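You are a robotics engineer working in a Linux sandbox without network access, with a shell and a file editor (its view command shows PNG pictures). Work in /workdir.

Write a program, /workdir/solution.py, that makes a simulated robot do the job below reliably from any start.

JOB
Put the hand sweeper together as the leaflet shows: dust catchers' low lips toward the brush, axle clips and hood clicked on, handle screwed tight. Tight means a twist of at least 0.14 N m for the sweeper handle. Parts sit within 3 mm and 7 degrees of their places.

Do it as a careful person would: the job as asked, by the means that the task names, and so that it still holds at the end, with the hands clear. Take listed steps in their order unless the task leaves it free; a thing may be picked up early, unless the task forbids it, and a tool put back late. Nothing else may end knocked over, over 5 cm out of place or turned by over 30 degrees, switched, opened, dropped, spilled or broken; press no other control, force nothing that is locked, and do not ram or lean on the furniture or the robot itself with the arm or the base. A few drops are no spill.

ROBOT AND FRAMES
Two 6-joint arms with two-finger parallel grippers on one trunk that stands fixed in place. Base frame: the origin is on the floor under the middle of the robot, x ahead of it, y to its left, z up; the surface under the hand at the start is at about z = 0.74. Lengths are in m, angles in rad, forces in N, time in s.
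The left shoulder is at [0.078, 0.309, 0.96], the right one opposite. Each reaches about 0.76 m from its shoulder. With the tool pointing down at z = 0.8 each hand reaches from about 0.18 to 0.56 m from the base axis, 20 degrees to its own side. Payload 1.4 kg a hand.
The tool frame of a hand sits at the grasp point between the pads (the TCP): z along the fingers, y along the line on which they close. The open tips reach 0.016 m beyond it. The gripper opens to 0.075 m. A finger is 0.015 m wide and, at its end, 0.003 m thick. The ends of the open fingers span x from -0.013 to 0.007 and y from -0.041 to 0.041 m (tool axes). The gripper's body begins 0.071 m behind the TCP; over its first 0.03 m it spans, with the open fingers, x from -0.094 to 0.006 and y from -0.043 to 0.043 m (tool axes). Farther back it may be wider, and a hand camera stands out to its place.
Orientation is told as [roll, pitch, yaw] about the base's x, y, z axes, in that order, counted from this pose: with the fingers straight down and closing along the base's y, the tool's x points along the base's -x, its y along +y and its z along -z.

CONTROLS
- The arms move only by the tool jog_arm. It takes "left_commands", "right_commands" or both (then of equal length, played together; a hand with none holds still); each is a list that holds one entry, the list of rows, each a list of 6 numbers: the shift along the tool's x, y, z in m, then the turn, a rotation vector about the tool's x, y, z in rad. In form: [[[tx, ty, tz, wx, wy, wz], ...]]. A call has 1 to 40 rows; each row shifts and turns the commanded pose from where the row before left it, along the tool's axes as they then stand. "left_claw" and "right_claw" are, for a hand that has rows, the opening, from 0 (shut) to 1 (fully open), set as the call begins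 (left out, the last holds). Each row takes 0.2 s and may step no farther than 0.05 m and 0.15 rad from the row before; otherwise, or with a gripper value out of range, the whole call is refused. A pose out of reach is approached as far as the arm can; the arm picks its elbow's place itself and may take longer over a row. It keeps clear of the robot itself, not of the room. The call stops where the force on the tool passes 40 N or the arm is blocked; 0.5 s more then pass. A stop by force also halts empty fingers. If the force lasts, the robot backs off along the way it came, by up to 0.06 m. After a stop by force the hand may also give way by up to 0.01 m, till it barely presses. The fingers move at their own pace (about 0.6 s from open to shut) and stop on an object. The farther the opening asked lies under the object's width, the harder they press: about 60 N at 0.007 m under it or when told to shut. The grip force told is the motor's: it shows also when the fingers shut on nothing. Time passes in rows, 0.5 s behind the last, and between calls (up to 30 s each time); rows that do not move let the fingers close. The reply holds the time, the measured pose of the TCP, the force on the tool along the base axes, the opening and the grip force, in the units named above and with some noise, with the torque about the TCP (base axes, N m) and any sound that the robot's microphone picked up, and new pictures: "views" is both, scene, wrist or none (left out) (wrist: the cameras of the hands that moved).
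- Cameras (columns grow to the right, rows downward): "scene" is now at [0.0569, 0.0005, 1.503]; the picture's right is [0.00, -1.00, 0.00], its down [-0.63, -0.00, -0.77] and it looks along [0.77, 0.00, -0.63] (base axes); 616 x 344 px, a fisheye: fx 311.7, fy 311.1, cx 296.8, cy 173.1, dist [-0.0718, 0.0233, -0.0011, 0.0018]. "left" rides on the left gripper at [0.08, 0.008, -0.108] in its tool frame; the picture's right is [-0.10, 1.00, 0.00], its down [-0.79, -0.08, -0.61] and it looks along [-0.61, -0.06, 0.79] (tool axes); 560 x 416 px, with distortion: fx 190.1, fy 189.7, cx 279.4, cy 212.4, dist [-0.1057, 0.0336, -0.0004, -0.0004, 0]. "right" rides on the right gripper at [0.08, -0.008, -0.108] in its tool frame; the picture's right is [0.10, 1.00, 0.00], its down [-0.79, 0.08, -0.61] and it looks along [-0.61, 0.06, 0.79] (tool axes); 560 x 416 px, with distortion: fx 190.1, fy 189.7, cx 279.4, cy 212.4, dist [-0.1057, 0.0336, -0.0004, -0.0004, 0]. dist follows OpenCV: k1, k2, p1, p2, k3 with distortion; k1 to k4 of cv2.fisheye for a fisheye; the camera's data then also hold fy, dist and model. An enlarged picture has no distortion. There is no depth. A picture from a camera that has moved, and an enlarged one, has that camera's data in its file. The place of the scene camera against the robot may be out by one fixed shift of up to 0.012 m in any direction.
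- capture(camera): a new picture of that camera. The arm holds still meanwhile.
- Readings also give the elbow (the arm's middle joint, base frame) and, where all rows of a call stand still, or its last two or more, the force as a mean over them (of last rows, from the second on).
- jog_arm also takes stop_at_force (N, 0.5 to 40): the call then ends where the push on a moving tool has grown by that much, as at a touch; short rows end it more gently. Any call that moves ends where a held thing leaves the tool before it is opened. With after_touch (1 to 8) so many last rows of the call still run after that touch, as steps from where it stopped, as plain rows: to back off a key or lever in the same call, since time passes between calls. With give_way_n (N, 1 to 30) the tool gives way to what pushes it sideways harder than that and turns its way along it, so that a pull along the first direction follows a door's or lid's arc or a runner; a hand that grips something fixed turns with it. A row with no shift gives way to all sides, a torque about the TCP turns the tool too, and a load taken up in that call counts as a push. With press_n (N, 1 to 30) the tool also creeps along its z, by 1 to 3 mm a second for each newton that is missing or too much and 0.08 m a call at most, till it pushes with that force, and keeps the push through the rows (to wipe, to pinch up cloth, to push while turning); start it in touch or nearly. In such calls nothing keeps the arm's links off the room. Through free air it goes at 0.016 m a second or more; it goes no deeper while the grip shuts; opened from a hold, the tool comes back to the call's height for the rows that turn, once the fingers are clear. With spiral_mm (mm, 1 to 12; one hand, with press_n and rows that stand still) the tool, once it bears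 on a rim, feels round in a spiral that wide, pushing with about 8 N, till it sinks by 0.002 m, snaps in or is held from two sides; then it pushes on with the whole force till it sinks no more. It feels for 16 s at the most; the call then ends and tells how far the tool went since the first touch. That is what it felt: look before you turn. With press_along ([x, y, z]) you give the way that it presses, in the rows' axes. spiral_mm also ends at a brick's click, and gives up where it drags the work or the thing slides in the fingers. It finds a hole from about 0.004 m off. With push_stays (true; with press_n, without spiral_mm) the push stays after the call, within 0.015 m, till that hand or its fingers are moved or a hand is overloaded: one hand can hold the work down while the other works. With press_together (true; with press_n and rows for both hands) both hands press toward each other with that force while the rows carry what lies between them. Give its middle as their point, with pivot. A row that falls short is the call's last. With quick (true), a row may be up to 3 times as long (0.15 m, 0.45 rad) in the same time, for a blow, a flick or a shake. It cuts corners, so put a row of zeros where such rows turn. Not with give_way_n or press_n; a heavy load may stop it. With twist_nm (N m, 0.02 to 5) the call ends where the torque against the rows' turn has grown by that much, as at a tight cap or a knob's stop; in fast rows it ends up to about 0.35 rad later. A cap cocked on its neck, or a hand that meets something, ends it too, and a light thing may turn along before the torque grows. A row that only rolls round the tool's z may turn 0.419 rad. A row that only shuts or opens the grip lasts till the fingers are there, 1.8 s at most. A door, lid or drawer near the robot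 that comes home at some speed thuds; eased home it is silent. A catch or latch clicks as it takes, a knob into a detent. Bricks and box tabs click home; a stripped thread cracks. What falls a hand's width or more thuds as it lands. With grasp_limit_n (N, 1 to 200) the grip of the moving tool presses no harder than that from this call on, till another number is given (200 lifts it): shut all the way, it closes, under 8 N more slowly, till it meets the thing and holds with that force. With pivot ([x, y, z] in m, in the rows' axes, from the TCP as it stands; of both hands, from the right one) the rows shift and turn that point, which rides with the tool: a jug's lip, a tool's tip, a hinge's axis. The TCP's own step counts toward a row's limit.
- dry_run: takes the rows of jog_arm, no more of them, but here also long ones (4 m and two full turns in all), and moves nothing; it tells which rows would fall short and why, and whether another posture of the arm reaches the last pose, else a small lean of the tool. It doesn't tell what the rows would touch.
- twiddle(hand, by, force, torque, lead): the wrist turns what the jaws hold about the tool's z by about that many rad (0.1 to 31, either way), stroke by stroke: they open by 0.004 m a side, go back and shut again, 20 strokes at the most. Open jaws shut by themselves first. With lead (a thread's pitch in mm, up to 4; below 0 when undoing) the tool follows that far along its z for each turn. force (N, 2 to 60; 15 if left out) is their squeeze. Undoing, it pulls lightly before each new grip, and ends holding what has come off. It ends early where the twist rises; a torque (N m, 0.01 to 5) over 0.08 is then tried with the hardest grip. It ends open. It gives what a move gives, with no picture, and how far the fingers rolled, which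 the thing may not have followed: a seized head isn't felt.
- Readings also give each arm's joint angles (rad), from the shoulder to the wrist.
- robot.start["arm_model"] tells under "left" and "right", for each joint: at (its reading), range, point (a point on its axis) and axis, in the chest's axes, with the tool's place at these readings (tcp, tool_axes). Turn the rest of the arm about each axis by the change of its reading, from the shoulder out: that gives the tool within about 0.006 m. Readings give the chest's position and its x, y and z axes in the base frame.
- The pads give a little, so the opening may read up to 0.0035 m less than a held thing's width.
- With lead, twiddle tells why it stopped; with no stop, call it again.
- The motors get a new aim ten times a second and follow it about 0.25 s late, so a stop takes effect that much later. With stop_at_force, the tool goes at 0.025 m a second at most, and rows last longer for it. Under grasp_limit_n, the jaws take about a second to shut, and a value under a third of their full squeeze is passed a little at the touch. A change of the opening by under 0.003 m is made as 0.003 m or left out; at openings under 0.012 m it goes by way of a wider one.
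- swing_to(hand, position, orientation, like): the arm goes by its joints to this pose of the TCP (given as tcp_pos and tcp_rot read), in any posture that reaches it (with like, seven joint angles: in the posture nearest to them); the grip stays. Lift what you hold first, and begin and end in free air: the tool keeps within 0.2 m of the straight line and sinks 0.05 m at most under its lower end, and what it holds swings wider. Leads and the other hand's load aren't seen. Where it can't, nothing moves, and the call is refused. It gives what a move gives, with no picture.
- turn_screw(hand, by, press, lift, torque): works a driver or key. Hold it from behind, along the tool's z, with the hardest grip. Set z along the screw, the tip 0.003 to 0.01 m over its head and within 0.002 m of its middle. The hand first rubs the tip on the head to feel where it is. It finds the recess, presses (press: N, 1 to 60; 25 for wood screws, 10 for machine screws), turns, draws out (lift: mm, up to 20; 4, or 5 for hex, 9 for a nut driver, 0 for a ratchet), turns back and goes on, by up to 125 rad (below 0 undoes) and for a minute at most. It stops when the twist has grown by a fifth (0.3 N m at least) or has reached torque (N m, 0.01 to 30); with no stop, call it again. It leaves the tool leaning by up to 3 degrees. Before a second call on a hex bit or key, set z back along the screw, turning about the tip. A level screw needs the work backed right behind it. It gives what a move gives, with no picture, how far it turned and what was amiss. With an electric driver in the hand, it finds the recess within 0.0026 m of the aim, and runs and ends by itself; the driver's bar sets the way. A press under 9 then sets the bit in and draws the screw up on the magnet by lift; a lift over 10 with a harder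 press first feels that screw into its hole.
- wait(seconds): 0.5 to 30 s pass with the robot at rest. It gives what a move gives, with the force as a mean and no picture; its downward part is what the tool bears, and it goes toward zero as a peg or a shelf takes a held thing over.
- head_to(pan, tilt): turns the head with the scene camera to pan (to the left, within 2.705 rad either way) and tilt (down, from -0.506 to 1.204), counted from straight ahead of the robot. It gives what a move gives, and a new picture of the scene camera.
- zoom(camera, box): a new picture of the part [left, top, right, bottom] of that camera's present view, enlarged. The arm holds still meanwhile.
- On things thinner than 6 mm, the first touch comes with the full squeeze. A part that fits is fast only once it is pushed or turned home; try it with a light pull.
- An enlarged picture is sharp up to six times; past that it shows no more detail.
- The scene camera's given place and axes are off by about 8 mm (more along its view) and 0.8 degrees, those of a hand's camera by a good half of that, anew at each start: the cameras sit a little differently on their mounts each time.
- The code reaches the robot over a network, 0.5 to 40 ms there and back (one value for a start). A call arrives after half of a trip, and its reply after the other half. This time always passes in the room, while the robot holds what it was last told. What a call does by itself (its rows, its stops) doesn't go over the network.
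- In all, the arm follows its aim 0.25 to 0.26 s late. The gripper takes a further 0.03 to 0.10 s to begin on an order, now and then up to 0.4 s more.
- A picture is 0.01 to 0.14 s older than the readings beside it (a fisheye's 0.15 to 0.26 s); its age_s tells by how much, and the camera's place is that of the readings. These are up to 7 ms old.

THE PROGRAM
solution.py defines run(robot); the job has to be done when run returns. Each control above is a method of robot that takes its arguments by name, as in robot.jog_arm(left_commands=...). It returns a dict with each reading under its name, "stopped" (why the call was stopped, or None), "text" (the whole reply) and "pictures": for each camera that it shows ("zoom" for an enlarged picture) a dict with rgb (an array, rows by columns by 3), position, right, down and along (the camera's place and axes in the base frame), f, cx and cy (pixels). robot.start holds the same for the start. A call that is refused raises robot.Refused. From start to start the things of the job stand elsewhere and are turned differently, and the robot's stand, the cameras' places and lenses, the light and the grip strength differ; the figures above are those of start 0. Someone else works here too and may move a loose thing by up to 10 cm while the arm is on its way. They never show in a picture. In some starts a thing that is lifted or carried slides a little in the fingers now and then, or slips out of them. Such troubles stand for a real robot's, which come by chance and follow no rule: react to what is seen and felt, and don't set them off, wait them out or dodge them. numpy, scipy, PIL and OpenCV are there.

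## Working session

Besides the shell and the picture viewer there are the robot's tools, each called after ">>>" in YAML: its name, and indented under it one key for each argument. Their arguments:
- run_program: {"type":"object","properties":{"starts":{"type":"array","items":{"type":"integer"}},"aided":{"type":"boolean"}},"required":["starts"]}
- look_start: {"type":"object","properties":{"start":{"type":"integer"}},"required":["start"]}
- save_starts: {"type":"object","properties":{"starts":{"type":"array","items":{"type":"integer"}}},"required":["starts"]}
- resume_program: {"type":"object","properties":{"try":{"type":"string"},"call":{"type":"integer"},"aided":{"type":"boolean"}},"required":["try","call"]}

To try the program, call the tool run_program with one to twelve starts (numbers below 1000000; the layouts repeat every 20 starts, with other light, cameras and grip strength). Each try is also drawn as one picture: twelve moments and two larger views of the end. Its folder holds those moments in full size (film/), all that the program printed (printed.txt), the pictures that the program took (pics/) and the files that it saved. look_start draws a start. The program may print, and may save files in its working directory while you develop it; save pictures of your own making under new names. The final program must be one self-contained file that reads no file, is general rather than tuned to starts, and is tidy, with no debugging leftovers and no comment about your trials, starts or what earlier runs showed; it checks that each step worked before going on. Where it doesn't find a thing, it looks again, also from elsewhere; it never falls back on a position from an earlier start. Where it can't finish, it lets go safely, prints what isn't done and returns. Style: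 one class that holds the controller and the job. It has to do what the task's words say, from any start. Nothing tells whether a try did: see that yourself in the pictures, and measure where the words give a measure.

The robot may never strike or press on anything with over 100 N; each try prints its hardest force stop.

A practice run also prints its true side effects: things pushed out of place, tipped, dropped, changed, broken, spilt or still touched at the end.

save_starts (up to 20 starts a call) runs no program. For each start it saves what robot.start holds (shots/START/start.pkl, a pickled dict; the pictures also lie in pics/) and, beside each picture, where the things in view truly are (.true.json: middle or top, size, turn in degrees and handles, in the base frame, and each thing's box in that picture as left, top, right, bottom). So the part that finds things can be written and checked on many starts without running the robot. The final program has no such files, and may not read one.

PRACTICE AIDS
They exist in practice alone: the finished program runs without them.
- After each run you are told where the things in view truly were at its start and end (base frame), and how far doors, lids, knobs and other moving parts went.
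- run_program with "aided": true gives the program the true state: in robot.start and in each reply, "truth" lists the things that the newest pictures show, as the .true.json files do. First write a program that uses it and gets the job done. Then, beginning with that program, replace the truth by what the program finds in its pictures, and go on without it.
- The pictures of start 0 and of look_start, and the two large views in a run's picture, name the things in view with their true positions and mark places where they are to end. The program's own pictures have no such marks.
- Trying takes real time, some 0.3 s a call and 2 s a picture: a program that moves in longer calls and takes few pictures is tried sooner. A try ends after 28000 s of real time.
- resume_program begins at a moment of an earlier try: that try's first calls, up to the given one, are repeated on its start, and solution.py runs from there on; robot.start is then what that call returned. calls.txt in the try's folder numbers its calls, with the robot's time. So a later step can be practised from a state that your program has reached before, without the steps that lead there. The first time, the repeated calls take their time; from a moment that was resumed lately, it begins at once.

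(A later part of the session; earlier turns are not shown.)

>>> run_program:
  starts: [80,82,83,85,87,90,91,93,94,96,98,99]
  aided: true

```text
start 80: the program ran to its end; ended at 641 s after 330 calls; force stops 0; side effects: none; picture: runs/050_start80/film.png
truly, at the start (base frame, m): brush roller middle [0.352, -0.117, 0.769], turned 0.0 degrees; sweeper wheel middle [0.361, 0.238, 0.769], turned 0.0 degrees; sweeper wheel middle [0.362, 0.178, 0.769], turned 0.0 degrees; sweeper wheel middle [0.362, 0.118, 0.769], turned 0.0 degrees; sweeper wheel middle [0.362, 0.058, 0.769], turned 0.0 degrees; brush comb middle [0.417, -0.117, 0.769], turned -90.0 degrees; brush comb middle [0.457, -0.117, 0.769], turned -90.0 degrees; dust catcher middle [0.331, 0.354, 0.772], turned 84.0 degrees; dust catcher middle [0.422, 0.423, 0.772], turned -90.0 degrees; axle clip middle [0.538, -0.096, 0.753], turned -118.0 degrees; axle clip middle [0.604, -0.041, 0.753], turned 2.0 degrees; sweeper hood middle [0.544, 0.423, 0.777], turned -90.0 degrees; sweeper handle middle [0.597, -0.217, 0.82], turned -90.0 degrees; sweeper work board middle [0.472, 0.148, 0.756], turned -90.0 degrees; sweeper frame middle [0.512, 0.148, 0.766], turned -90.0 degrees
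truly, at the end (base frame, m): sweeper wheel middle [0.361, 0.178, 0.769], turned 0.0 degrees; sweeper wheel middle [0.361, 0.118, 0.769], turned 0.0 degrees; sweeper wheel middle [0.361, 0.058, 0.769], turned 0.0 degrees; brush comb middle [0.457, -0.117, 0.769], turned -90.0 degrees; dust catcher middle [0.331, 0.354, 0.772], turned 84.0 degrees; dust catcher middle [0.563, 0.147, 0.776], turned 90.0 degrees; axle clip middle [0.538, -0.096, 0.753], turned -118.0 degrees; axle clip middle [0.604, -0.042, 0.753], turned 2.0 degrees; sweeper hood middle [0.512, 0.148, 0.799], turned -90.0 degrees; sweeper handle middle [0.583, -0.177, 0.762], turned -101.0 degrees
['wheel ok', 'brush roller ok', 'dust catcher ok', 'brush comb ok', 'hood ok', 'handle FAILED']

start 82: the program ran to its end; ended at 741 s after 372 calls; force stops 0; side effects: none; picture: runs/050_start82/film.png
truly, at the start (base frame, m): brush roller middle [0.402, -0.117, 0.769], turned 0.0 degrees; sweeper wheel middle [0.412, 0.238, 0.769], turned 0.0 degrees; sweeper wheel middle [0.412, 0.178, 0.769], turned 0.0 degrees; sweeper wheel middle [0.412, 0.118, 0.769], turned 0.0 degrees; sweeper wheel middle [0.412, 0.058, 0.769], turned 0.0 degrees; brush comb middle [0.467, -0.117, 0.769], turned -90.0 degrees; brush comb middle [0.507, -0.117, 0.769], turned -90.0 degrees; dust catcher middle [0.4, 0.423, 0.772], turned -90.0 degrees; dust catcher middle [0.472, 0.423, 0.772], turned -90.0 degrees; axle clip middle [0.566, -0.064, 0.759], turned -24.0 degrees; axle clip middle [0.661, -0.092, 0.753], turned -168.0 degrees; sweeper hood middle [0.594, 0.423, 0.777], turned -90.0 degrees; sweeper handle middle [0.647, -0.217, 0.82], turned -90.0 degrees
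truly, at the end (base frame, m): sweeper wheel middle [0.412, 0.178, 0.769], turned 0.0 degrees; sweeper wheel middle [0.412, 0.118, 0.769], turned 0.0 degrees; sweeper wheel middle [0.412, 0.058, 0.769], turned 0.0 degrees; brush comb middle [0.42, -0.136, 0.75], turned -69.0 degrees; brush comb middle [0.507, -0.117, 0.769], turned -90.0 degrees; dust catcher middle [0.4, 0.423, 0.772], turned -90.0 degrees; axle clip middle [0.566, -0.065, 0.759], turned -25.0 degrees; axle clip middle [0.661, -0.092, 0.753], turned -168.0 degrees; sweeper hood middle [0.562, 0.148, 0.799], turned -90.0 degrees; sweeper handle middle [0.562, 0.148, 0.89], turned 72.0 degrees; sweeper frame middle [0.562, 0.148, 0.766], turned -90.0 degrees; sweeper work board middle [0.522, 0.148, 0.756], turned -90.0 degrees; staff t-shirt middle [0.819, 0.254, 0.786], its own corners (two of the hem, then the upper outer ends) [[0.721, 0.296, 0.742], [0.752, 0.278, 0.741], [0.721, 0.215, 0.771], [0.723, 0.228, 0.744]], the middle of its top edge [0.877, 0.233, 0.819], 12% lying open
['wheel ok', 'brush roller ok', 'dust catcher ok', 'brush comb FAILED', 'hood ok', 'handle ok']

start 83: the program ran to its end; ended at 538 s after 303 calls; force stops 0; side effects: none; picture: runs/050_start83/film.png
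truly, at the start (base frame, m): brush roller middle [0.302, -0.117, 0.769], turned 0.0 degrees; sweeper wheel middle [0.312, 0.238, 0.769], turned 0.0 degrees; sweeper wheel middle [0.312, 0.178, 0.769], turned 0.0 degrees; sweeper wheel middle [0.312, 0.118, 0.769], turned 0.0 degrees; sweeper wheel middle [0.312, 0.058, 0.769], turned 0.0 degrees; brush comb middle [0.367, -0.117, 0.769], turned -90.0 degrees; brush comb middle [0.407, -0.117, 0.769], turned -90.0 degrees; dust catcher middle [0.3, 0.423, 0.772], turned -90.0 degrees; dust catcher middle [0.372, 0.423, 0.772], turned -90.0 degrees; axle clip middle [0.565, 0.071, 0.753], turned 176.0 degrees; axle clip middle [0.557, -0.122, 0.753], turned 26.0 degrees; sweeper hood middle [0.494, 0.423, 0.777], turned -90.0 degrees; sweeper handle middle [0.547, -0.217, 0.82], turned -90.0 degrees; sweeper work board middle [0.422, 0.148, 0.756], turned -90.0 degrees; sweeper frame middle [0.462, 0.148, 0.766], turned -90.0 degrees; hand sweeper leaflet middle [0.726, -0.119, 0.873], turned -90.0 degrees
truly, at the end (base frame, m): sweeper wheel middle [0.312, 0.178, 0.769], turned 0.0 degrees; sweeper wheel middle [0.312, 0.118, 0.769], turned 0.0 degrees; sweeper wheel middle [0.312, 0.058, 0.769], turned 0.0 degrees; brush comb middle [0.407, -0.117, 0.769], turned -90.0 degrees; dust catcher middle [0.3, 0.423, 0.772], turned -90.0 degrees; dust catcher middle [0.514, 0.148, 0.776], turned 90.0 degrees; axle clip middle [0.565, 0.071, 0.753], turned 176.0 degrees; axle clip middle [0.557, -0.122, 0.753], turned 26.0 degrees; sweeper hood middle [0.463, 0.149, 0.799], turned -90.0 degrees; sweeper handle middle [0.463, 0.149, 0.89], turned -75.0 degrees; sweeper frame middle [0.463, 0.149, 0.766], turned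 -90.0 degrees; sweeper work board middle [0.422, 0.148, 0.756], turned -90.0 degrees; staff t-shirt middle [0.719, 0.254, 0.786], its own corners (two of the hem, then the upper outer ends) [[0.621, 0.296, 0.742], [0.652, 0.278, 0.741], [0.621, 0.215, 0.771], [0.623, 0.228, 0.744]], the middle of its top edge [0.777, 0.233, 0.819], 12% lying open; hand sweeper leaflet middle [0.726, -0.119, 0.873], turned -90.0 degrees
['wheel ok', 'brush roller ok', 'dust catcher ok', 'brush comb ok', 'hood ok', 'handle ok']

start 85: the program ran to its end; ended at 484 s after 262 calls; force stops 0; side effects: none; picture: runs/050_start85/film.png
truly, at the start (base frame, m): brush roller middle [0.352, -0.117, 0.769], turned 0.0 degrees; sweeper wheel middle [0.362, 0.238, 0.769], turned 0.0 degrees; sweeper wheel middle [0.362, 0.178, 0.769], turned 0.0 degrees; sweeper wheel middle [0.362, 0.118, 0.769], turned 0.0 degrees; sweeper wheel middle [0.362, 0.058, 0.769], turned 0.0 degrees; brush comb middle [0.417, -0.117, 0.769], turned -90.0 degrees; brush comb middle [0.457, -0.117, 0.769], turned -90.0 degrees; dust catcher middle [0.324, 0.412, 0.772], turned 116.0 degrees; dust catcher middle [0.422, 0.423, 0.772], turned -90.0 degrees; axle clip middle [0.535, -0.104, 0.753], turned -131.0 degrees; axle clip middle [0.445, -0.002, 0.753], turned 95.0 degrees; sweeper hood middle [0.544, 0.423, 0.777], turned -90.0 degrees; sweeper handle middle [0.597, -0.217, 0.82], turned -90.0 degrees; sweeper work board middle [0.472, 0.148, 0.756], turned -90.0 degrees; sweeper frame middle [0.512, 0.148, 0.766], turned -90.0 degrees
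truly, at the end (base frame, m): sweeper wheel middle [0.362, 0.178, 0.769], turned 0.0 degrees; sweeper wheel middle [0.362, 0.118, 0.769], turned 0.0 degrees; sweeper wheel middle [0.362, 0.058, 0.769], turned 0.0 degrees; brush comb middle [0.457, -0.117, 0.769], turned -90.0 degrees; dust catcher middle [0.324, 0.412, 0.772], turned 116.0 degrees; dust catcher middle [0.563, 0.149, 0.776], turned 90.0 degrees; axle clip middle [0.536, -0.104, 0.753], turned -131.0 degrees; axle clip middle [0.446, -0.002, 0.753], turned 95.0 degrees; sweeper hood middle [0.512, 0.149, 0.799], turned -90.0 degrees; sweeper handle middle [0.512, 0.149, 0.89], turned -59.0 degrees; sweeper frame middle [0.512, 0.149, 0.766], turned -90.0 degrees; sweeper work board middle [0.472, 0.148, 0.756], turned -90.0 degrees; staff t-shirt middle [0.769, 0.254, 0.786], its own corners (two of the hem, then the upper outer ends) [[0.671, 0.296, 0.742], [0.702, 0.278, 0.741], [0.671, 0.215, 0.771], [0.673, 0.228, 0.744]], the middle of its top edge [0.827, 0.233, 0.819], 12% lying open; hand sweeper leaflet middle [0.784, -0.097, 0.873], turned -86.0 degrees
['wheel ok', 'brush roller ok', 'dust catcher ok', 'brush comb ok', 'hood ok', 'handle ok']

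start 87: the program ran to its end; ended at 897 s after 418 calls; force stops 0; side effects: none; picture: runs/050_start87/film.png
truly, at the start (base frame, m): brush roller middle [0.352, -0.167, 0.769], turned 0.0 degrees; sweeper wheel middle [0.362, 0.188, 0.769], turned 0.0 degrees; sweeper wheel middle [0.362, 0.128, 0.769], turned 0.0 degrees; sweeper wheel middle [0.362, 0.068, 0.769], turned 0.0 degrees; sweeper wheel middle [0.362, 0.008, 0.769], turned 0.0 degrees; brush comb middle [0.417, -0.167, 0.769], turned -90.0 degrees; brush comb middle [0.457, -0.167, 0.769], turned -90.0 degrees; dust catcher middle [0.332, 0.329, 0.772], turned -103.0 degrees; dust catcher middle [0.422, 0.373, 0.772], turned -90.0 degrees; axle clip middle [0.507, -0.147, 0.768], turned 0.0 degrees; axle clip middle [0.582, -0.153, 0.753], turned 46.0 degrees; sweeper hood middle [0.544, 0.373, 0.777], turned -90.0 degrees; sweeper handle middle [0.597, -0.267, 0.82], turned -90.0 degrees; sweeper work board middle [0.472, 0.098, 0.756], turned -90.0 degrees; sweeper frame middle [0.512, 0.098, 0.766], turned -90.0 degrees
truly, at the end (base frame, m): sweeper wheel middle [0.362, 0.128, 0.769], turned 0.0 degrees; sweeper wheel middle [0.361, 0.068, 0.769], turned 0.0 degrees; sweeper wheel middle [0.361, 0.008, 0.769], turned 0.0 degrees; brush comb middle [0.457, -0.167, 0.769], turned -90.0 degrees; dust catcher middle [0.332, 0.329, 0.772], turned -104.0 degrees; dust catcher middle [0.563, 0.099, 0.776], turned 90.0 degrees; axle clip middle [0.471, -0.142, 0.762], turned 0.0 degrees; axle clip middle [0.634, -0.087, 0.753], turned 19.0 degrees; sweeper hood middle [0.512, 0.098, 0.799], turned -90.0 degrees; sweeper handle middle [0.547, -0.147, 0.762],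 turned -88.0 degrees
['wheel ok', 'brush roller ok', 'dust catcher ok', 'brush comb ok', 'hood ok', 'handle FAILED']

start 90: the program ran to its end; ended at 606 s after 328 calls; force stops 0; side effects: none; picture: runs/050_start90/film.png
truly, at the start (base frame, m): brush roller middle [0.302, -0.167, 0.769], turned 0.0 degrees; sweeper wheel middle [0.312, 0.188, 0.769], turned 0.0 degrees; sweeper wheel middle [0.312, 0.128, 0.769], turned 0.0 degrees; sweeper wheel middle [0.312, 0.068, 0.769], turned 0.0 degrees; sweeper wheel middle [0.312, 0.008, 0.769], turned 0.0 degrees; brush comb middle [0.367, -0.167, 0.769], turned -90.0 degrees; brush comb middle [0.407, -0.167, 0.769], turned -90.0 degrees; dust catcher middle [0.3, 0.373, 0.772], turned -90.0 degrees; dust catcher middle [0.372, 0.373, 0.772], turned -90.0 degrees; axle clip middle [0.457, -0.147, 0.768], turned 0.0 degrees; axle clip middle [0.434, -0.042, 0.753], turned 89.0 degrees; sweeper hood middle [0.494, 0.373, 0.777], turned -90.0 degrees; sweeper handle middle [0.547, -0.267, 0.82], turned -90.0 degrees; sweeper work board middle [0.422, 0.098, 0.756], turned -90.0 degrees; sweeper frame middle [0.462, 0.098, 0.766], turned -90.0 degrees
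truly, at the end (base frame, m): sweeper wheel middle [0.312, 0.128, 0.769], turned 0.0 degrees; sweeper wheel middle [0.312, 0.068, 0.769], turned 0.0 degrees; sweeper wheel middle [0.312, 0.008, 0.769], turned 0.0 degrees; brush comb middle [0.407, -0.167, 0.769], turned -90.0 degrees; dust catcher middle [0.3, 0.373, 0.772], turned -90.0 degrees; axle clip middle [0.457, -0.147, 0.768], turned 0.0 degrees; axle clip middle [0.434, -0.042, 0.753], turned 89.0 degrees; sweeper hood middle [0.462, 0.098, 0.799], turned -90.0 degrees; sweeper handle middle [0.59, -0.276, 0.768], turned -108.0 degrees
['wheel ok', 'brush roller ok', 'dust catcher ok', 'brush comb ok', 'hood ok', 'handle FAILED']

start 91: the program ran to its end; ended at 530 s after 300 calls; force stops 0; side effects: none; picture: runs/050_start91/film.png
truly, at the start (base frame, m): brush roller middle [0.352, -0.167, 0.769], turned 0.0 degrees; sweeper wheel middle [0.362, 0.188, 0.769], turned 0.0 degrees; sweeper wheel middle [0.362, 0.128, 0.769], turned 0.0 degrees; sweeper wheel middle [0.362, 0.068, 0.769], turned 0.0 degrees; sweeper wheel middle [0.362, 0.008, 0.769], turned 0.0 degrees; brush comb middle [0.417, -0.167, 0.769], turned -90.0 degrees; brush comb middle [0.457, -0.167, 0.769], turned -90.0 degrees; dust catcher middle [0.35, 0.373, 0.772], turned -90.0 degrees; dust catcher middle [0.422, 0.373, 0.772], turned -90.0 degrees; axle clip middle [0.507, -0.147, 0.768], turned 0.0 degrees; axle clip middle [0.548, -0.049, 0.753], turned -97.0 degrees; sweeper hood middle [0.547, 0.443, 0.777], turned 94.0 degrees; sweeper handle middle [0.597, -0.267, 0.82], turned -90.0 degrees; sweeper work board middle [0.472, 0.098, 0.756], turned -90.0 degrees; sweeper frame middle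 [0.512, 0.098, 0.766], turned -90.0 degrees
truly, at the end (base frame, m): sweeper wheel middle [0.362, 0.128, 0.769], turned 0.0 degrees; sweeper wheel middle [0.362, 0.068, 0.769], turned 0.0 degrees; sweeper wheel middle [0.362, 0.008, 0.769], turned 0.0 degrees; brush comb middle [0.457, -0.167, 0.769], turned -90.0 degrees; dust catcher middle [0.35, 0.373, 0.772], turned -90.0 degrees; dust catcher middle [0.564, 0.099, 0.776], turned 90.0 degrees; axle clip middle [0.507, -0.147, 0.768], turned 0.0 degrees; axle clip middle [0.548, -0.049, 0.753], turned -97.0 degrees; sweeper hood middle [0.513, 0.099, 0.799], turned 90.0 degrees; sweeper handle middle [0.513, 0.099, 0.89], turned -83.0 degrees; sweeper frame middle [0.513, 0.099, 0.766], turned -90.0 degrees; sweeper work board middle [0.472, 0.098, 0.756], turned -90.0 degrees; staff t-shirt middle [0.769, 0.204, 0.786], its own corners (two of the hem, then the upper outer ends) [[0.671, 0.246, 0.742], [0.702, 0.228, 0.741], [0.671, 0.165, 0.771], [0.673, 0.178, 0.744]], the middle of its top edge [0.827, 0.183, 0.819], 12% lying open
['wheel ok', 'brush roller ok', 'dust catcher ok', 'brush comb ok', 'hood ok', 'handle ok']

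start 93: the program ran to its end; ended at 617 s after 316 calls; force stops 0; side effects: none; picture: runs/050_start93/film.png
truly, at the start (base frame, m): brush roller middle [0.302, -0.167, 0.769], turned 0.0 degrees; sweeper wheel middle [0.312, 0.188, 0.769], turned 0.0 degrees; sweeper wheel middle [0.312, 0.128, 0.769], turned 0.0 degrees; sweeper wheel middle [0.312, 0.068, 0.769], turned 0.0 degrees; sweeper wheel middle [0.312, 0.008, 0.769], turned 0.0 degrees; brush comb middle [0.367, -0.167, 0.769], turned -90.0 degrees; brush comb middle [0.407, -0.167, 0.769], turned -90.0 degrees; dust catcher middle [0.293, 0.391, 0.772], turned 83.0 degrees; dust catcher middle [0.372, 0.373, 0.772], turned -90.0 degrees; axle clip middle [0.457, -0.147, 0.768], turned 0.0 degrees; axle clip middle [0.541, -0.124, 0.753], turned -160.0 degrees; sweeper hood middle [0.537, 0.445, 0.775], turned -81.0 degrees; sweeper handle middle [0.547, -0.267, 0.82], turned -90.0 degrees; sweeper work board middle [0.422, 0.098, 0.756], turned -90.0 degrees; sweeper frame middle [0.462, 0.098, 0.766], turned -90.0 degrees; hand sweeper leaflet middle [0.72, -0.172, 0.873], turned -89.0 degrees
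truly, at the end (base frame, m): sweeper wheel middle [0.337, 0.225, 0.761], turned 19.0 degrees; sweeper wheel middle [0.312, 0.128, 0.769], turned 0.0 degrees; sweeper wheel middle [0.312, 0.068, 0.769], turned 0.0 degrees; sweeper wheel middle [0.312, 0.008, 0.769], turned 0.0 degrees; brush comb middle [0.407, -0.167, 0.769], turned -90.0 degrees; dust catcher middle [0.293, 0.391, 0.772], turned 83.0 degrees; dust catcher middle [0.514, 0.099, 0.776], turned 90.0 degrees; axle clip middle [0.457, -0.147, 0.768], turned 0.0 degrees; axle clip middle [0.541, -0.124, 0.753], turned -160.0 degrees; sweeper hood middle [0.463, 0.099, 0.799], turned -90.0 degrees; sweeper handle middle [0.463, 0.099, 0.89], turned -94.0 degrees; sweeper frame middle [0.463, 0.099, 0.766], turned -90.0 degrees; sweeper work board middle [0.422, 0.098, 0.756], turned -90.0 degrees; staff t-shirt middle [0.719, 0.204, 0.786], its own corners (two of the hem, then the upper outer ends) [[0.621, 0.246, 0.742], [0.652, 0.228, 0.741], [0.621, 0.165, 0.771], [0.623, 0.178, 0.744]], the middle of its top edge [0.777, 0.183, 0.819], 12% lying open; hand sweeper leaflet middle [0.72, -0.172, 0.873], turned -89.0 degrees
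['wheel FAILED', 'brush roller ok', 'dust catcher ok', 'brush comb ok', 'hood ok', 'handle ok']

start 94: the program ran to its end; ended at 576 s after 299 calls; force stops 0; side effects: none; picture: runs/050_start94/film.png
truly, at the start (base frame, m): brush roller middle [0.352, -0.117, 0.769], turned 0.0 degrees; sweeper wheel middle [0.362, 0.238, 0.769], turned 0.0 degrees; sweeper wheel middle [0.362, 0.178, 0.769], turned 0.0 degrees; sweeper wheel middle [0.362, 0.118, 0.769], turned 0.0 degrees; sweeper wheel middle [0.362, 0.058, 0.769], turned 0.0 degrees; brush comb middle [0.417, -0.117, 0.769], turned -90.0 degrees; brush comb middle [0.457, -0.117, 0.769], turned -90.0 degrees; dust catcher middle [0.323, 0.364, 0.772], turned 69.0 degrees; dust catcher middle [0.422, 0.423, 0.772], turned -90.0 degrees; axle clip middle [0.525, -0.048, 0.759], turned 17.0 degrees; axle clip middle [0.615, -0.058, 0.753], turned 2.0 degrees; sweeper hood middle [0.542, 0.484, 0.777], turned 88.0 degrees; sweeper handle middle [0.597, -0.217, 0.82], turned -90.0 degrees; sweeper work board middle [0.472, 0.148, 0.756], turned -90.0 degrees; sweeper frame middle [0.512, 0.148, 0.766], turned -90.0 degrees
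truly, at the end (base frame, m): sweeper wheel middle [0.362, 0.178, 0.769], turned 0.0 degrees; sweeper wheel middle [0.362, 0.118, 0.769], turned 0.0 degrees; sweeper wheel middle [0.362, 0.058, 0.769], turned 0.0 degrees; brush comb middle [0.457, -0.117, 0.769], turned -90.0 degrees; dust catcher middle [0.323, 0.364, 0.772], turned 69.0 degrees; axle clip middle [0.526, -0.048, 0.759], turned 17.0 degrees; axle clip middle [0.614, -0.052, 0.753], turned 0.0 degrees; sweeper hood middle [0.512, 0.148, 0.799], turned 90.0 degrees; sweeper handle middle [0.63, -0.183, 0.763], turned 98.0 degrees
['wheel ok', 'brush roller ok', 'dust catcher ok', 'brush comb ok', 'hood ok', 'handle FAILED']

start 96: the program ran to its end; ended at 825 s after 439 calls; force stops 0; side effects: none; picture: runs/050_start96/film.png
truly, at the start (base frame, m): brush roller middle [0.352, -0.167, 0.769], turned 0.0 degrees; sweeper wheel middle [0.362, 0.188, 0.769], turned 0.0 degrees; sweeper wheel middle [0.362, 0.128, 0.769], turned 0.0 degrees; sweeper wheel middle [0.362, 0.068, 0.769], turned 0.0 degrees; sweeper wheel middle [0.362, 0.008, 0.769], turned 0.0 degrees; brush comb middle [0.417, -0.167, 0.769], turned -90.0 degrees; brush comb middle [0.457, -0.167, 0.769], turned -90.0 degrees; dust catcher middle [0.35, 0.373, 0.772], turned -90.0 degrees; dust catcher middle [0.422, 0.373, 0.772], turned -90.0 degrees; axle clip middle [0.482, -0.042, 0.753], turned -89.0 degrees; axle clip middle [0.541, -0.134, 0.753], turned -60.0 degrees; sweeper hood middle [0.587, 0.429, 0.777], turned 16.0 degrees; sweeper handle middle [0.597, -0.267, 0.82], turned -90.0 degrees; sweeper work board middle [0.472, 0.098, 0.756], turned -90.0 degrees; sweeper frame middle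 [0.512, 0.098, 0.766], turned -90.0 degrees
truly, at the end (base frame, m): sweeper wheel middle [0.361, 0.128, 0.769], turned 0.0 degrees; sweeper wheel middle [0.361, 0.068, 0.769], turned 0.0 degrees; sweeper wheel middle [0.361, 0.008, 0.769], turned 0.0 degrees; brush comb middle [0.456, -0.166, 0.769], turned -90.0 degrees; dust catcher middle [0.35, 0.373, 0.772], turned -90.0 degrees; axle clip middle [0.481, -0.042, 0.753], turned -89.0 degrees; axle clip middle [0.54, -0.134, 0.753], turned -60.0 degrees; sweeper hood middle [0.511, 0.099, 0.799], turned -90.0 degrees; sweeper handle middle [0.586, -0.2, 0.764], turned -113.0 degrees
['wheel ok', 'brush roller ok', 'dust catcher ok', 'brush comb ok', 'hood ok', 'handle FAILED']

start 98: the program ran to its end; ended at 718 s after 374 calls; force stops 0; side effects: none; picture: runs/050_start98/film.png
truly, at the start (base frame, m): brush roller middle [0.402, -0.117, 0.769], turned 0.0 degrees; sweeper wheel middle [0.411, 0.238, 0.769], turned 0.0 degrees; sweeper wheel middle [0.412, 0.178, 0.769], turned 0.0 degrees; sweeper wheel middle [0.412, 0.118, 0.769], turned 0.0 degrees; sweeper wheel middle [0.412, 0.058, 0.769], turned 0.0 degrees; brush comb middle [0.467, -0.117, 0.769], turned -90.0 degrees; brush comb middle [0.507, -0.117, 0.769], turned -90.0 degrees; dust catcher middle [0.374, 0.493, 0.772], turned -108.0 degrees; dust catcher middle [0.472, 0.423, 0.772], turned -90.0 degrees; axle clip middle [0.684, -0.043, 0.752], turned 8.0 degrees; axle clip middle [0.607, -0.097, 0.768], turned 0.0 degrees; sweeper hood middle [0.594, 0.423, 0.777], turned -90.0 degrees; sweeper handle middle [0.647, -0.217, 0.82], turned -90.0 degrees; sweeper work board middle [0.522, 0.148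, 0.756], turned -90.0 degrees
truly, at the end (base frame, m): sweeper wheel middle [0.411, 0.178, 0.769], turned 0.0 degrees; sweeper wheel middle [0.411, 0.118, 0.769], turned 0.0 degrees; sweeper wheel middle [0.411, 0.058, 0.769], turned 0.0 degrees; brush comb middle [0.507, -0.117, 0.769], turned -90.0 degrees; dust catcher middle [0.374, 0.493, 0.772], turned -108.0 degrees; axle clip middle [0.695, -0.043, 0.749], turned -8.0 degrees; axle clip middle [0.607, -0.097, 0.768], turned 0.0 degrees; sweeper hood middle [0.561, 0.148, 0.799], turned -90.0 degrees; sweeper handle middle [0.724, -0.21, 0.762], turned -85.0 degrees
['wheel ok', 'brush roller ok', 'dust catcher ok', 'brush comb ok', 'hood ok', 'handle FAILED']

start 99: the program ran to its end; ended at 502 s after 299 calls; force stops 0; side effects: none; picture: runs/050_start99/film.png
truly, at the start (base frame, m): brush roller middle [0.302, -0.167, 0.769], turned 0.0 degrees; sweeper wheel middle [0.311, 0.188, 0.769], turned 0.0 degrees; sweeper wheel middle [0.312, 0.128, 0.769], turned 0.0 degrees; sweeper wheel middle [0.312, 0.068, 0.769], turned 0.0 degrees; sweeper wheel middle [0.312, 0.008, 0.769], turned 0.0 degrees; brush comb middle [0.367, -0.167, 0.769], turned -90.0 degrees; brush comb middle [0.407, -0.167, 0.769], turned -90.0 degrees; dust catcher middle [0.3, 0.373, 0.772], turned -90.0 degrees; dust catcher middle [0.372, 0.373, 0.772], turned -90.0 degrees; axle clip middle [0.457, -0.147, 0.768], turned 0.0 degrees; axle clip middle [0.553, -0.166, 0.753], turned -148.0 degrees; sweeper hood middle [0.519, 0.411, 0.777], turned -83.0 degrees; sweeper handle middle [0.547, -0.267, 0.82], turned -90.0 degrees; sweeper work board middle [0.422, 0.098, 0.756], turned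 -90.0 degrees; sweeper frame middle [0.462, 0.098, 0.766], turned -90.0 degrees
truly, at the end (base frame, m): sweeper wheel middle [0.312, 0.128, 0.769], turned 0.0 degrees; sweeper wheel middle [0.312, 0.068, 0.769], turned 0.0 degrees; sweeper wheel middle [0.312, 0.008, 0.769], turned 0.0 degrees; brush comb middle [0.407, -0.167, 0.769], turned -90.0 degrees; dust catcher middle [0.3, 0.373, 0.772], turned -90.0 degrees; dust catcher middle [0.512, 0.1, 0.776], turned 90.0 degrees; axle clip middle [0.457, -0.147, 0.768], turned 0.0 degrees; axle clip middle [0.551, -0.168, 0.753], turned -146.0 degrees; sweeper hood middle [0.463, 0.099, 0.799], turned -90.0 degrees; sweeper handle middle [0.463, 0.099, 0.89], turned -90.0 degrees; sweeper frame middle [0.463, 0.099, 0.766], turned -90.0 degrees; sweeper work board middle [0.422, 0.098, 0.756], turned -90.0 degrees; staff t-shirt middle [0.718, 0.205, 0.786], its own corners (two of the hem, then the upper outer ends) [[0.621, 0.246, 0.742], [0.652, 0.229, 0.741], [0.621, 0.165, 0.771], [0.623, 0.179, 0.744]], the middle of its top edge [0.777, 0.183, 0.819], 12% lying open; hand sweeper leaflet middle [0.741, -0.184, 0.873], turned -85.0 degrees
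['wheel ok', 'brush roller ok', 'dust catcher ok', 'brush comb ok', 'hood ok', 'handle ok']
```

```bash
cd /workdir; for s in 80 87 90 94 96 98; do echo "== $s"; awk '/DROPPED handle/{f=1} f' runs/050_start$s/log.txt | grep -E "SETBACK|spotted|TRUTH|plan|PICK|PULL|find|LET GO|stopped" | cut -c1-210 | sed 's/np.float64//g; s/  */ /g' | head -32; done
```

```text
== 80
#294 t501 SETBACK dropped
#296 t505 plan handle (0.5, 'right', 'put', array([40.07, 0.06, 73.03, 0.06, -0.04, 44.8 ])) cpu 0.2
#296 t505 PICK right handle [ 121.54 -365.58 4. -0.08 -0.2 0.01] tool [ -0.2 -65.2 0.19]
#299 t509 find handle [(0.17, 107), (0.07, 20), (0.15, 47), (0.33, 40), (0.29, 42), (0.27, 42), (0.21, 58), (0.17, 59), (0.09, 56), (0.1, 42), (0.31, 36), (0.26, 45), (0.16, 47), (0.19, 44), (0.14, 41), (0.15
#299 t509 SETBACK the handle is not where it was
#304 t520 spotted [('handle', array([ 80.49, -337.73, 11.02, -0.01, 86.13, 44.6 ]))]
#304 t520 TRUTH [([141.0, -295.0, 14.0], -48.0, 90)]
#304 t520 plan handle ((32.1), 'right', 'drag', array([ 20.13, -323.94, 11. , -0. , 86. , 13.62])) cpu 2.0
#304 t520 PULL right handle [ 80.49 -337.73 11.02 -0.01 86.13 44.6 ] tool [ 116.51 -328.82 20.01 0. -32. -12.1 ] [-71. 0. 0.] to [ 20.13 -323.94 11. -0. 86. 13.62]
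#306 t540 find handle [(0.63, 160), (0.54, 178), (0.58, 178), (0.35, 152), (0.55, 178), (0.6, 173), (0.15, 112), (0.17, 156), (0.19, 143), (0.14, 161), (0.18, 168), (0.12, 171), (0.24, 115), (0.22, 83), (0.21
#313 t556 find handle [(0.16, 138), (0.31, 119), (0.12, 109), (0.13, 83), (0.11, 89), (0.16, 79), (0.56, 85), (0.51, 106), (0.48, 103), (0.31, 73), (0.19, 57), (0.16, 57), (0.23, 60), (0.21, 63), (0.19, 88), 
#313 t556 plan handle ((33.2), 'right', 'drag', array([ -11.29, -292.45, 11. , -0. , 86. , -5.7 ])) cpu 2.2
#313 t556 PULL right handle [ 43.54 -311.63 14.79 -179.19 88.66 169.75] tool [ 165.37 -357.69 18.26 -0. -50. 9.94] [-64.09 37. 0. ] to [ -11.29 -292.45 11. -0. 86. -5.7 ]
#315 t566 find handle [(0.53, 118), (0.44, 108), (0.22, 116), (0.23, 134), (0.22, 117), (0.27, 132), (0.23, 125), (0.15, 118), (0.35, 103), (0.28, 122), (0.23, 128), (0.25, 84), (0.16, 110), (0.11, 115), (0.2
#315 t566 SETBACK the handle is not where it was
#320 t578 spotted [('handle', array([ 48.76, -313.04, 8.42, -1.78, 88.63, -12.89]))]
#320 t578 TRUTH [([125.0, -329.0, 14.0], -101.0, 90)]
#320 t578 plan handle ((32.9), 'right', 'drag', array([ -6.28, -293.78, 11. , 0. , 86. , -5.78])) cpu 2.0
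#320 t578 PULL right handle [ 48.76 -313.04 8.42 -1.78 88.63 -12.89] tool [ 170.64 -359.17 18.26 -0. -50. 9.7 ] [-64.09 37. 0. ] to [ -6.28 -293.78 11. 0. 86. -5.78]
#322 t598 find handle [(0.48, 80), (0.26, 101), (0.35, 97), (0.27, 134), (0.26, 112), (0.14, 115), (0.17, 107), (0.23, 132), (0.2, 127), (0.2, 122), (0.24, 134), (0.21, 113), (0.17, 187), (0.14, 139), (0.17, 
#322 t598 SETBACK the handle is not where it was
#327 t610 spotted [('handle', array([ 49.18, -313.23, 7.91, -1.81, 88.61, -12.88]))]
#327 t610 TRUTH [([125.0, -329.0, 14.0], -101.0, 90)]
#327 t610 plan handle ((32.9), 'right', 'drag', array([ -5.91, -294.05, 11. , 0. , 86. , -5.7 ])) cpu 1.9
#327 t610 PULL right handle [ 49.18 -313.23 7.91 -1.81 88.61 -12.88] tool [ 171.08 -359.29 18.26 -0. -50. 9.68] [-64.09 37. 0. ] to [ -5.91 -294.05 11. 0. 86. -5.7 ]
#329 t630 find handle [(0.43, 76), (0.34, 96), (0.36, 107), (0.21, 124), (0.18, 118), (0.22, 115), (0.21, 117), (0.21, 132), (0.22, 128), (0.26, 125), (0.21, 133), (0.23, 120), (0.19, 135), (0.21, 115), (0.15
#329 t630 SETBACK the handle is not where it was
== 87
#329 t579 SETBACK dropped
#331 t584 plan handle (0.5, 'right', 'put', array([40.34, 0.08, 73.35, 0.01, 0.01, 29.89])) cpu 0.2
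#331 t584 PICK right handle [ 121.54 -365.51 3.98 -0.3 -0.22 0.02] tool [ -0.72 -65.22 0.68]
#334 t588 find handle [(0.23, 96), (0.11, 68), (0.08, 69), (0.14, 51), (0.19, 49), (0.15, 39), (0.3, 45), (0.22, 47), (0.22, 42), (0.19, 42), (0.21, 31), (0.08, 40), (0.14, 66), (0.19, 23), (0.11, 45), (0.05,
#334 t588 SETBACK the handle is not where it was
#339 t598 spotted [('handle', array([ 78.03, -331.43, 17.07, -21.04, 89.06, 4.74]))]
#339 t598 TRUTH [([152.0, -316.0, 17.0], -66.0, 90)]
#339 t598 plan handle ((34.6), 'right', 'drag', array([ 20.09, -300.4 , 11. , 0. , 86. , -5.42])) cpu 2.6
#339 t598 PULL right handle [ 78.03 -331.43 17.07 -21.04 89.06 4.74] tool [ 150.21 -322.01 19.24 0. -42. 32.4 ] [-77. 0. 0.] to [ 20.09 -300.4 11. 0. 86. -5.42]
#341 t613 find handle [(0.44, 127), (0.32, 138), (0.47, 133), (0.24, 106), (0.57, 105), (0.17, 83), (0.32, 113), (0.26, 68), (0.19, 104), (0.2, 132), (0.22, 129), (0.19, 84), (0.29, 92), (0.29, 74), (0.21, 77
#350 t632 find handle [(0.24, 88), (0.19, 184), (0.18, 152), (0.26, 65), (0.22, 67), (0.22, 70), (0.15, 61), (0.18, 105), (0.13, 77), (0.33, 81), (0.23, 81), (0.24, 85), (0.65, 114), (0.38, 128), (0.25, 112),
#350 t632 plan handle ((36.0), 'right', 'drag', array([ 4.6 , -296.64, 11. , -0. , 86. , 19.31])) cpu 4.5
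#350 t632 PULL right handle [ 55.37 -317.78 15.81 -168.08 88. -154.89] tool [ 146.83 -321.52 19.24 -0. -42. 33.14] [-61.49 35.5 0. ] to [ 4.6 -296.64 11. -0. 86. 19.31]
#352 t643 find handle [(0.68, 164), (0.15, 161), (0.09, 90), (0.17, 181), (0.08, 148), (0.27, 147), (0.15, 161), (0.2, 129), (0.0, 0), (0.0, 0), (0.24, 109), (0.22, 89), (0.12, 108), (0.18, 170), (0.16, 158),
#362 t662 find handle [(0.22, 170), (0.31, 124), (0.13, 152), (0.52, 89), (0.53, 101), (0.12, 129), (0.66, 92), (0.46, 105), (0.09, 91), (0.16, 57), (0.21, 95), (0.12, 72), (0.28, 69), (0.17, 90), (0.24, 79),
#362 t662 plan handle ((34.1), 'right', 'drag', array([ -14.54, -287.53, 11. , -0. , 86. , 0.35])) cpu 3.5
#362 t662 PULL right handle [ 40. -270.71 11.8 -14.96 89.88 -7.67] tool [ 159.86 -232.2 19.24 0. -42. -10.52] [-66.68 -38.5 0. ] to [ -14.54 -287.53 11. -0. 86. 0.35]
#364 t674 find handle [(0.74, 93), (0.61, 99), (0.6, 99), (0.18, 139), (0.16, 125), (0.18, 123), (0.15, 116), (0.16, 128), (0.15, 127), (0.15, 133), (0.16, 126), (0.17, 135), (0.14, 120), (0.17, 123), (0.1, 1
#376 t694 find handle [(0.15, 126), (0.14, 137), (0.16, 107), (0.42, 75), (0.25, 84), (0.16, 90), (0.62, 79), (0.47, 100), (0.13, 76), (0.15, 137), (0.19, 84), (0.15, 98), (0.17, 95), (0.21, 93), (0.12, 98), 
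#376 t694 plan handle ((33.3), 'right', 'drag', array([ -33.14, -242.61, 11. , 0. , 86. , -12.75])) cpu 4.0
#376 t694 PULL right handle [ 22.2 -265.67 13.19 -155.39 89.18 -158.02] tool [ 163.86 -286.87 18.48 37.95 -19.55 -56. ] [-71. 0. 0.] to [ -33.14 -242.61 11. 0. 86. -12.75]
#378 t707 find handle [(0.81, 114), (0.71, 116), (0.81, 114), (0.72, 116)] [ 20.61 -265.2 13.51 -16.79 88.82 -18.97]
#385 t718 find handle [(0.15, 95), (0.21, 100), (0.19, 98), (0.25, 96), (0.25, 96), (0.24, 94), (0.1, 39), (0.61, 130), (0.12, 101), (0.23, 92), (0.22, 94), (0.16, 96), (0.1, 81), (0.05, 63), (0.13, 71), (0.1
#385 t718 plan handle ((32.7), 'right', 'drag', array([ -44.14, -246.41, 11. , 0. , 86. , -7.95])) cpu 2.9
#385 t718 PULL right handle [ 13.3 -264.42 14.41 179.06 89.49 178.93] tool [ 157.8 -279.06 18.26 0. -50. 36.63] [-74. 0. 0.] to [ -44.14 -246.41 11. 0. 86. -7.95]
#387 t731 find handle [(0.53, 101), (0.36, 112), (0.19, 154), (0.19, 152), (0.21, 149), (0.19, 141), (0.18, 141), (0.15, 132), (0.13, 137), (0.1, 131), (0.2, 105), (0.23, 135), (0.21, 134), (0.26, 85), (0.16,
#387 t731 SETBACK the handle is not where it was
#392 t743 spotted [('handle', array([ 12.34, -263.88, 15.8 , -33.99, 89.11, -34.12]))]
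#392 t743 TRUTH [([90.0, -278.0, 17.0], -90.0, 90)]
#392 t743 plan handle ((33.9), 'right', 'drag', array([ -44.92, -245.91, 11. , 0. , 86. , -7.95])) cpu 9.8
#392 t743 PULL right handle [ 12.34 -263.88 15.8 -33.99 89.11 -34.12] tool [ 157.61 -279.36 18.48 37.95 -19.55 -55.09] [-74. 0. 0.] to [ -44.92 -245.91 11. 0. 86. -7.95]
#394 t775 find handle [(0.79, 117), (0.69, 118), (0.79, 117), (0.69, 118)] [ 12.86 -264.41 13.43 -25.15 88.82 -25.07]
== 90
#287 t510 SETBACK dropped
#289 t515 plan handle (0.5, 'right', 'put', array([39.97, -0.04, 73.13, 0. , -0.02, 44.93])) cpu 0.2
#289 t515 PICK right handle [ 123.69 -365.68 4.12 -0.02 -0.14 0. ] tool [ -0.02 -45.14 0.02]
#291 t518 find handle [(0.24, 83), (0.39, 48), (0.33, 46), (0.67, 52), (0.49, 37), (0.4, 37), (0.6, 53), (0.47, 34), (0.15, 36), (0.67, 52), (0.44, 34), (0.72, 42), (0.47, 34), (0.44, 34), (0.73, 43), (0.49, 
#291 t518 SETBACK the handle lies otherwise than it seemed
#293 t525 plan handle None cpu 0.9
#293 t525 SETBACK no handle is found within reach
#296 t526 spotted [('handle', None)]
#298 t538 spotted [('handle', None)]
#300 t540 spotted [('handle', None)]
#302 t543 spotted [('handle', None)]
#305 t551 spotted [('handle', None)]
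#307 t554 spotted [('handle', None)]
#309 t558 spotted [('handle', None)]
#309 t558 TRUTH [([165.0, -375.0, 24.0], -108.0, 104)]
#309 t558 SETBACK no handle is found within reach
#314 t566 spotted [('handle', None)]
#316 t579 spotted [('handle', None)]
#318 t581 spotted [('handle', None)]
#320 t584 spotted [('handle', None)]
#323 t593 spotted [('handle', None)]
#325 t596 spotted [('handle', None)]
#327 t600 spotted [('handle', None)]
#327 t600 TRUTH [([166.0, -374.0, 25.0], -108.0, 104)]
#327 t600 SETBACK no handle is found within reach
== 94
#248 t435 SETBACK dropped
#250 t440 plan handle (0.5, 'right', 'put', array([40.03, 0.1 , 73.23, 0.01, -0.03, 59.98])) cpu 0.1
#250 t440 PICK right handle [ 123.58 -365.39 4.16 -0.04 -0.11 0. ] tool [ -0.07 -55.11 0.06]
#253 t444 find handle [(0.14, 103), (0.09, 76), (0.05, 61), (0.39, 64), (0.31, 58), (0.33, 58), (0.3, 61), (0.3, 57), (0.24, 53), (0.13, 89), (0.27, 52), (0.09, 45), (0.2, 67), (0.14, 50), (0.13, 73), (0.11, 
#253 t444 SETBACK the handle lies otherwise than it seemed
#255 t455 plan handle ((33.5), 'right', 'drag', array([ 60.3 , -336.14, 11. , -0. , 86. , 3.95])) cpu 6.7
#255 t455 PULL right handle [ 93.08 -345.27 11.01 -86.03 11.35 -51.96] tool [ 183.03 -245.59 16.03 -54.19 -25.09 65.48] [ -0. -62. 0.] to [ 60.3 -336.14 11. -0. 86. 3.95]
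#258 t466 find handle [(0.89, 87), (0.76, 87), (0.76, 87), (0.9, 87), (0.72, 87)] [ 89.78 -345.29 15.75 -88.97 11.42 -53.41]
#266 t480 find handle [(0.28, 116), (0.24, 124), (0.23, 126), (0.37, 142), (0.16, 104), (0.16, 104), (0.32, 136), (0.21, 118), (0.26, 124), (0.21, 131), (0.18, 127), (0.14, 148), (0.41, 140), (0.21, 124), (0.
#266 t480 SETBACK the handle is not where it was
#271 t494 spotted [('handle', None)]
#273 t511 spotted [('handle', None)]
#275 t513 spotted [('handle', None)]
#277 t517 spotted [('handle', None)]
#280 t526 spotted [('handle', array([ 103.77, -339.23, 9.41, 179.11, 86.98, -175.29]))]
#280 t526 TRUTH [([149.0, -331.0, 18.0], 98.0, 99)]
#280 t526 plan handle None cpu 0.3
#280 t526 SETBACK no handle is found within reach
#285 t536 spotted [('handle', None)]
#287 t547 spotted [('handle', None)]
#289 t549 spotted [('handle', None)]
#291 t553 spotted [('handle', None)]
#294 t561 spotted [('handle', None)]
#296 t566 spotted [('handle', None)]
#298 t570 spotted [('handle', None)]
#298 t570 TRUTH [([151.0, -328.0, 19.0], 98.0, 99)]
#298 t570 SETBACK no handle is found within reach
== 96
#364 t595 SETBACK dropped
#366 t600 plan handle (0.5, 'right', 'put', array([39.93, 0.19, 73.31, 0. , 0.02, 29.98])) cpu 0.2
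#366 t600 PICK right handle [ 123.8 -365.36 4.08 -0.13 -0.1 0.01] tool [ -0.31 -65.1 0.29]
#369 t603 find handle [(0.27, 95), (0.19, 62), (0.07, 66), (0.27, 46), (0.08, 41), (0.12, 35), (0.08, 54), (0.16, 55), (0.15, 53), (0.02, 40), (0.11, 39), (0.13, 40), (0.12, 27), (0.14, 37), (0.06, 44), (0.07
#369 t603 SETBACK the handle is not where it was
#374 t614 spotted [('handle', array([ 83.08, -334.96, 9.13, 3.17, 88.2 , 43.21]))]
#374 t614 TRUTH [([133.0, -286.0, 17.0], -51.0, 90)]
#374 t614 plan handle ((31.8), 'right', 'drag', array([ 22.89, -322.37, 11. , 0. , 86. , 11.55])) cpu 1.8
#374 t614 PULL right handle [ 83.08 -334.96 9.13 3.17 88.2 43.21] tool [ 119.48 -326.99 20.01 0. -32. -17.16] [-71. 0. 0.] to [ 22.89 -322.37 11. 0. 86. 11.55]
#376 t631 find handle [(0.62, 181), (0.58, 182), (0.57, 182), (0.55, 192), (0.58, 182), (0.56, 181), (0.16, 166), (0.27, 165), (0.46, 183), (0.11, 191), (0.13, 187), (0.12, 188), (0.22, 141), (0.2, 111), (0.2
#384 t645 SETBACK the fingers do not get down to the handle
#386 t650 plan handle ((32.4), 'right', 'drag', array([ 18.76, -319.61, 11. , -0. , 86. , 10.36])) cpu 2.2
#386 t650 PULL right handle [ 78.36 -331.71 14.77 179.16 89.35 -143.13] tool [ 118.44 -325.57 20.26 -0. -20. 8.11] [-71. 0. 0.] to [ 18.76 -319.61 11. -0. 86. 10.36]
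#388 t656 find handle [(0.67, 164), (0.51, 168), (0.28, 150), (0.28, 148), (0.29, 149), (0.25, 78), (0.48, 163), (0.15, 131), (0.15, 147), (0.13, 150), (0.09, 153), (0.07, 118), (0.17, 111), (0.12, 115), (0.1
#400 t676 find handle [(0.3, 144), (0.31, 121), (0.2, 154), (0.48, 92), (0.35, 102), (0.3, 94), (0.39, 62), (0.37, 59), (0.34, 64), (0.25, 73), (0.22, 91), (0.2, 83), (0.25, 53), (0.21, 56), (0.22, 28), (0.14
#400 t676 SETBACK the handle is not where it was
#405 t686 spotted [('handle', array([ 40.62, -310.95, 10.97, 0.07, 86.1 , -10.57]))]
#405 t686 TRUTH [([113.0, -318.0, 16.0], -101.0, 90)]
#405 t686 plan handle ((34.0), 'right', 'drag', array([ -14.29, -292.64, 11. , -0. , 86. , -4.84])) cpu 4.5
#405 t686 PULL right handle [ 40.62 -310.95 10.97 0.07 86.1 -10.57] tool [ 164.92 -356.96 18.26 -0. -50. 5.4 ] [-66.68 38.5 0. ] to [ -14.29 -292.64 11. -0. 86. -4.84]
#407 t704 find handle [(0.59, 95), (0.62, 99), (0.64, 99), (0.16, 124), (0.18, 118), (0.14, 124), (0.24, 106), (0.21, 61), (0.13, 60), (0.09, 103), (0.12, 119), (0.14, 132), (0.22, 103), (0.15, 122), (0.17, 1
#417 t723 find handle [(0.28, 123), (0.3, 122), (0.28, 119), (0.35, 37), (0.16, 101), (0.24, 76), (0.35, 67), (0.26, 65), (0.26, 66), (0.69, 97), (0.42, 111), (0.23, 94), (0.48, 74), (0.3, 80), (0.32, 75), (0
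#417 t723 plan handle ((34.1), 'right', 'drag', array([ 25.41, -244.74, 11. , 0. , 86. , -38.74])) cpu 5.5
#417 t723 PULL right handle [ 46.42 -303.74 17.58 -171.94 87.61 -177.98] tool [ 70.38 -327.31 19.41 4.33 -2.5 -74.8 ] [-32.5 56.29 0. ] to [ 25.41 -244.74 11. 0. 86. -38.74]
#419 t738 find handle [(0.66, 187), (0.6, 187), (0.67, 185), (0.6, 187), (0.29, 177), (0.21, 163), (0.19, 164), (0.18, 164), (0.18, 149), (0.6, 187), (0.11, 180), (0.13, 161), (0.14, 163), (0.1, 158), (0.37, 
#428 t766 find handle [(0.16, 173), (0.22, 173), (0.13, 178), (0.52, 129), (0.59, 140), (0.34, 125), (0.37, 103), (0.22, 116), (0.16, 114), (0.29, 115), (0.55, 142), (0.12, 118), (0.11, 110), (0.16, 108), (0.
#428 t766 plan handle ((33.4), 'right', 'drag', array([ 11. , -234.77, 11. , -0. , 86. , -32.32])) cpu 9.9
#428 t766 PULL right handle [ 53.86 -277.95 18.01 179.15 87.37 153.97] tool [ 169.31 -353.08 19.42 28.42 -15.36 -83.28] [-58.89 34. 0. ] to [ 11. -234.77 11. -0. 86. -32.32]
#430 t791 find handle [(0.75, 110), (0.63, 105), (0.25, 122), (0.24, 115), (0.25, 115), (0.32, 129), (0.34, 140), (0.21, 132), (0.18, 121), (0.17, 132), (0.18, 132), (0.1, 135), (0.15, 112), (0.07, 131), (0.0
#438 t808 find handle [(0.17, 114), (0.17, 113), (0.16, 109), (0.28, 96), (0.2, 107), (0.24, 94), (0.21, 112), (0.33, 115), (0.18, 110), (0.22, 95), (0.22, 94), (0.19, 97), (0.17, 81), (0.23, 95), (0.15, 88),
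#438 t808 SETBACK the handle is not where it was
== 98
#314 t592 SETBACK dropped
#316 t597 plan handle (5.6, 'right', 'put', array([39.82, -0.16, 73.2 , 0.01, -0.02, 60.02])) cpu 0.1
#316 t597 PICK right handle [ 123.47 -365.13 4.2 0.06 -0.13 -0. ] tool [ 0.15 -65.13 -0.14]
#319 t601 find handle [(0.27, 87), (0.08, 65), (0.3, 29), (0.33, 34), (0.19, 27)] None
#319 t601 SETBACK the handle is not where it was
#324 t608 spotted [('handle', None)]
#326 t617 spotted [('handle', None)]
#328 t619 spotted [('handle', None)]
#330 t622 spotted [('handle', None)]
#333 t630 spotted [('handle', None)]
#335 t633 spotted [('handle', None)]
#337 t637 spotted [('handle', None)]
#337 t637 TRUTH [([205.0, -365.0, 17.0], -85.0, 98)]
#337 t637 SETBACK no handle is found within reach
#342 t645 spotted [('handle', None)]
#344 t654 spotted [('handle', None)]
#346 t656 spotted [('handle', None)]
#348 t659 spotted [('handle', None)]
#351 t667 spotted [('handle', None)]
#353 t670 spotted [('handle', None)]
#355 t674 spotted [('handle', None)]
#355 t674 TRUTH [([205.0, -365.0, 18.0], -85.0, 98)]
#355 t674 SETBACK no handle is found within reach
#360 t683 spotted [('handle', None)]
#362 t691 spotted [('handle', None)]
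#364 t694 spotted [('handle', None)]
#366 t697 spotted [('handle', None)]
#369 t705 spotted [('handle', None)]
#371 t709 spotted [('handle', None)]
#373 t712 spotted [('handle', None)]
#373 t712 TRUTH [([205.0, -365.0, 19.0], -85.0, 98)]
#373 t712 SETBACK no handle is found within reach
```

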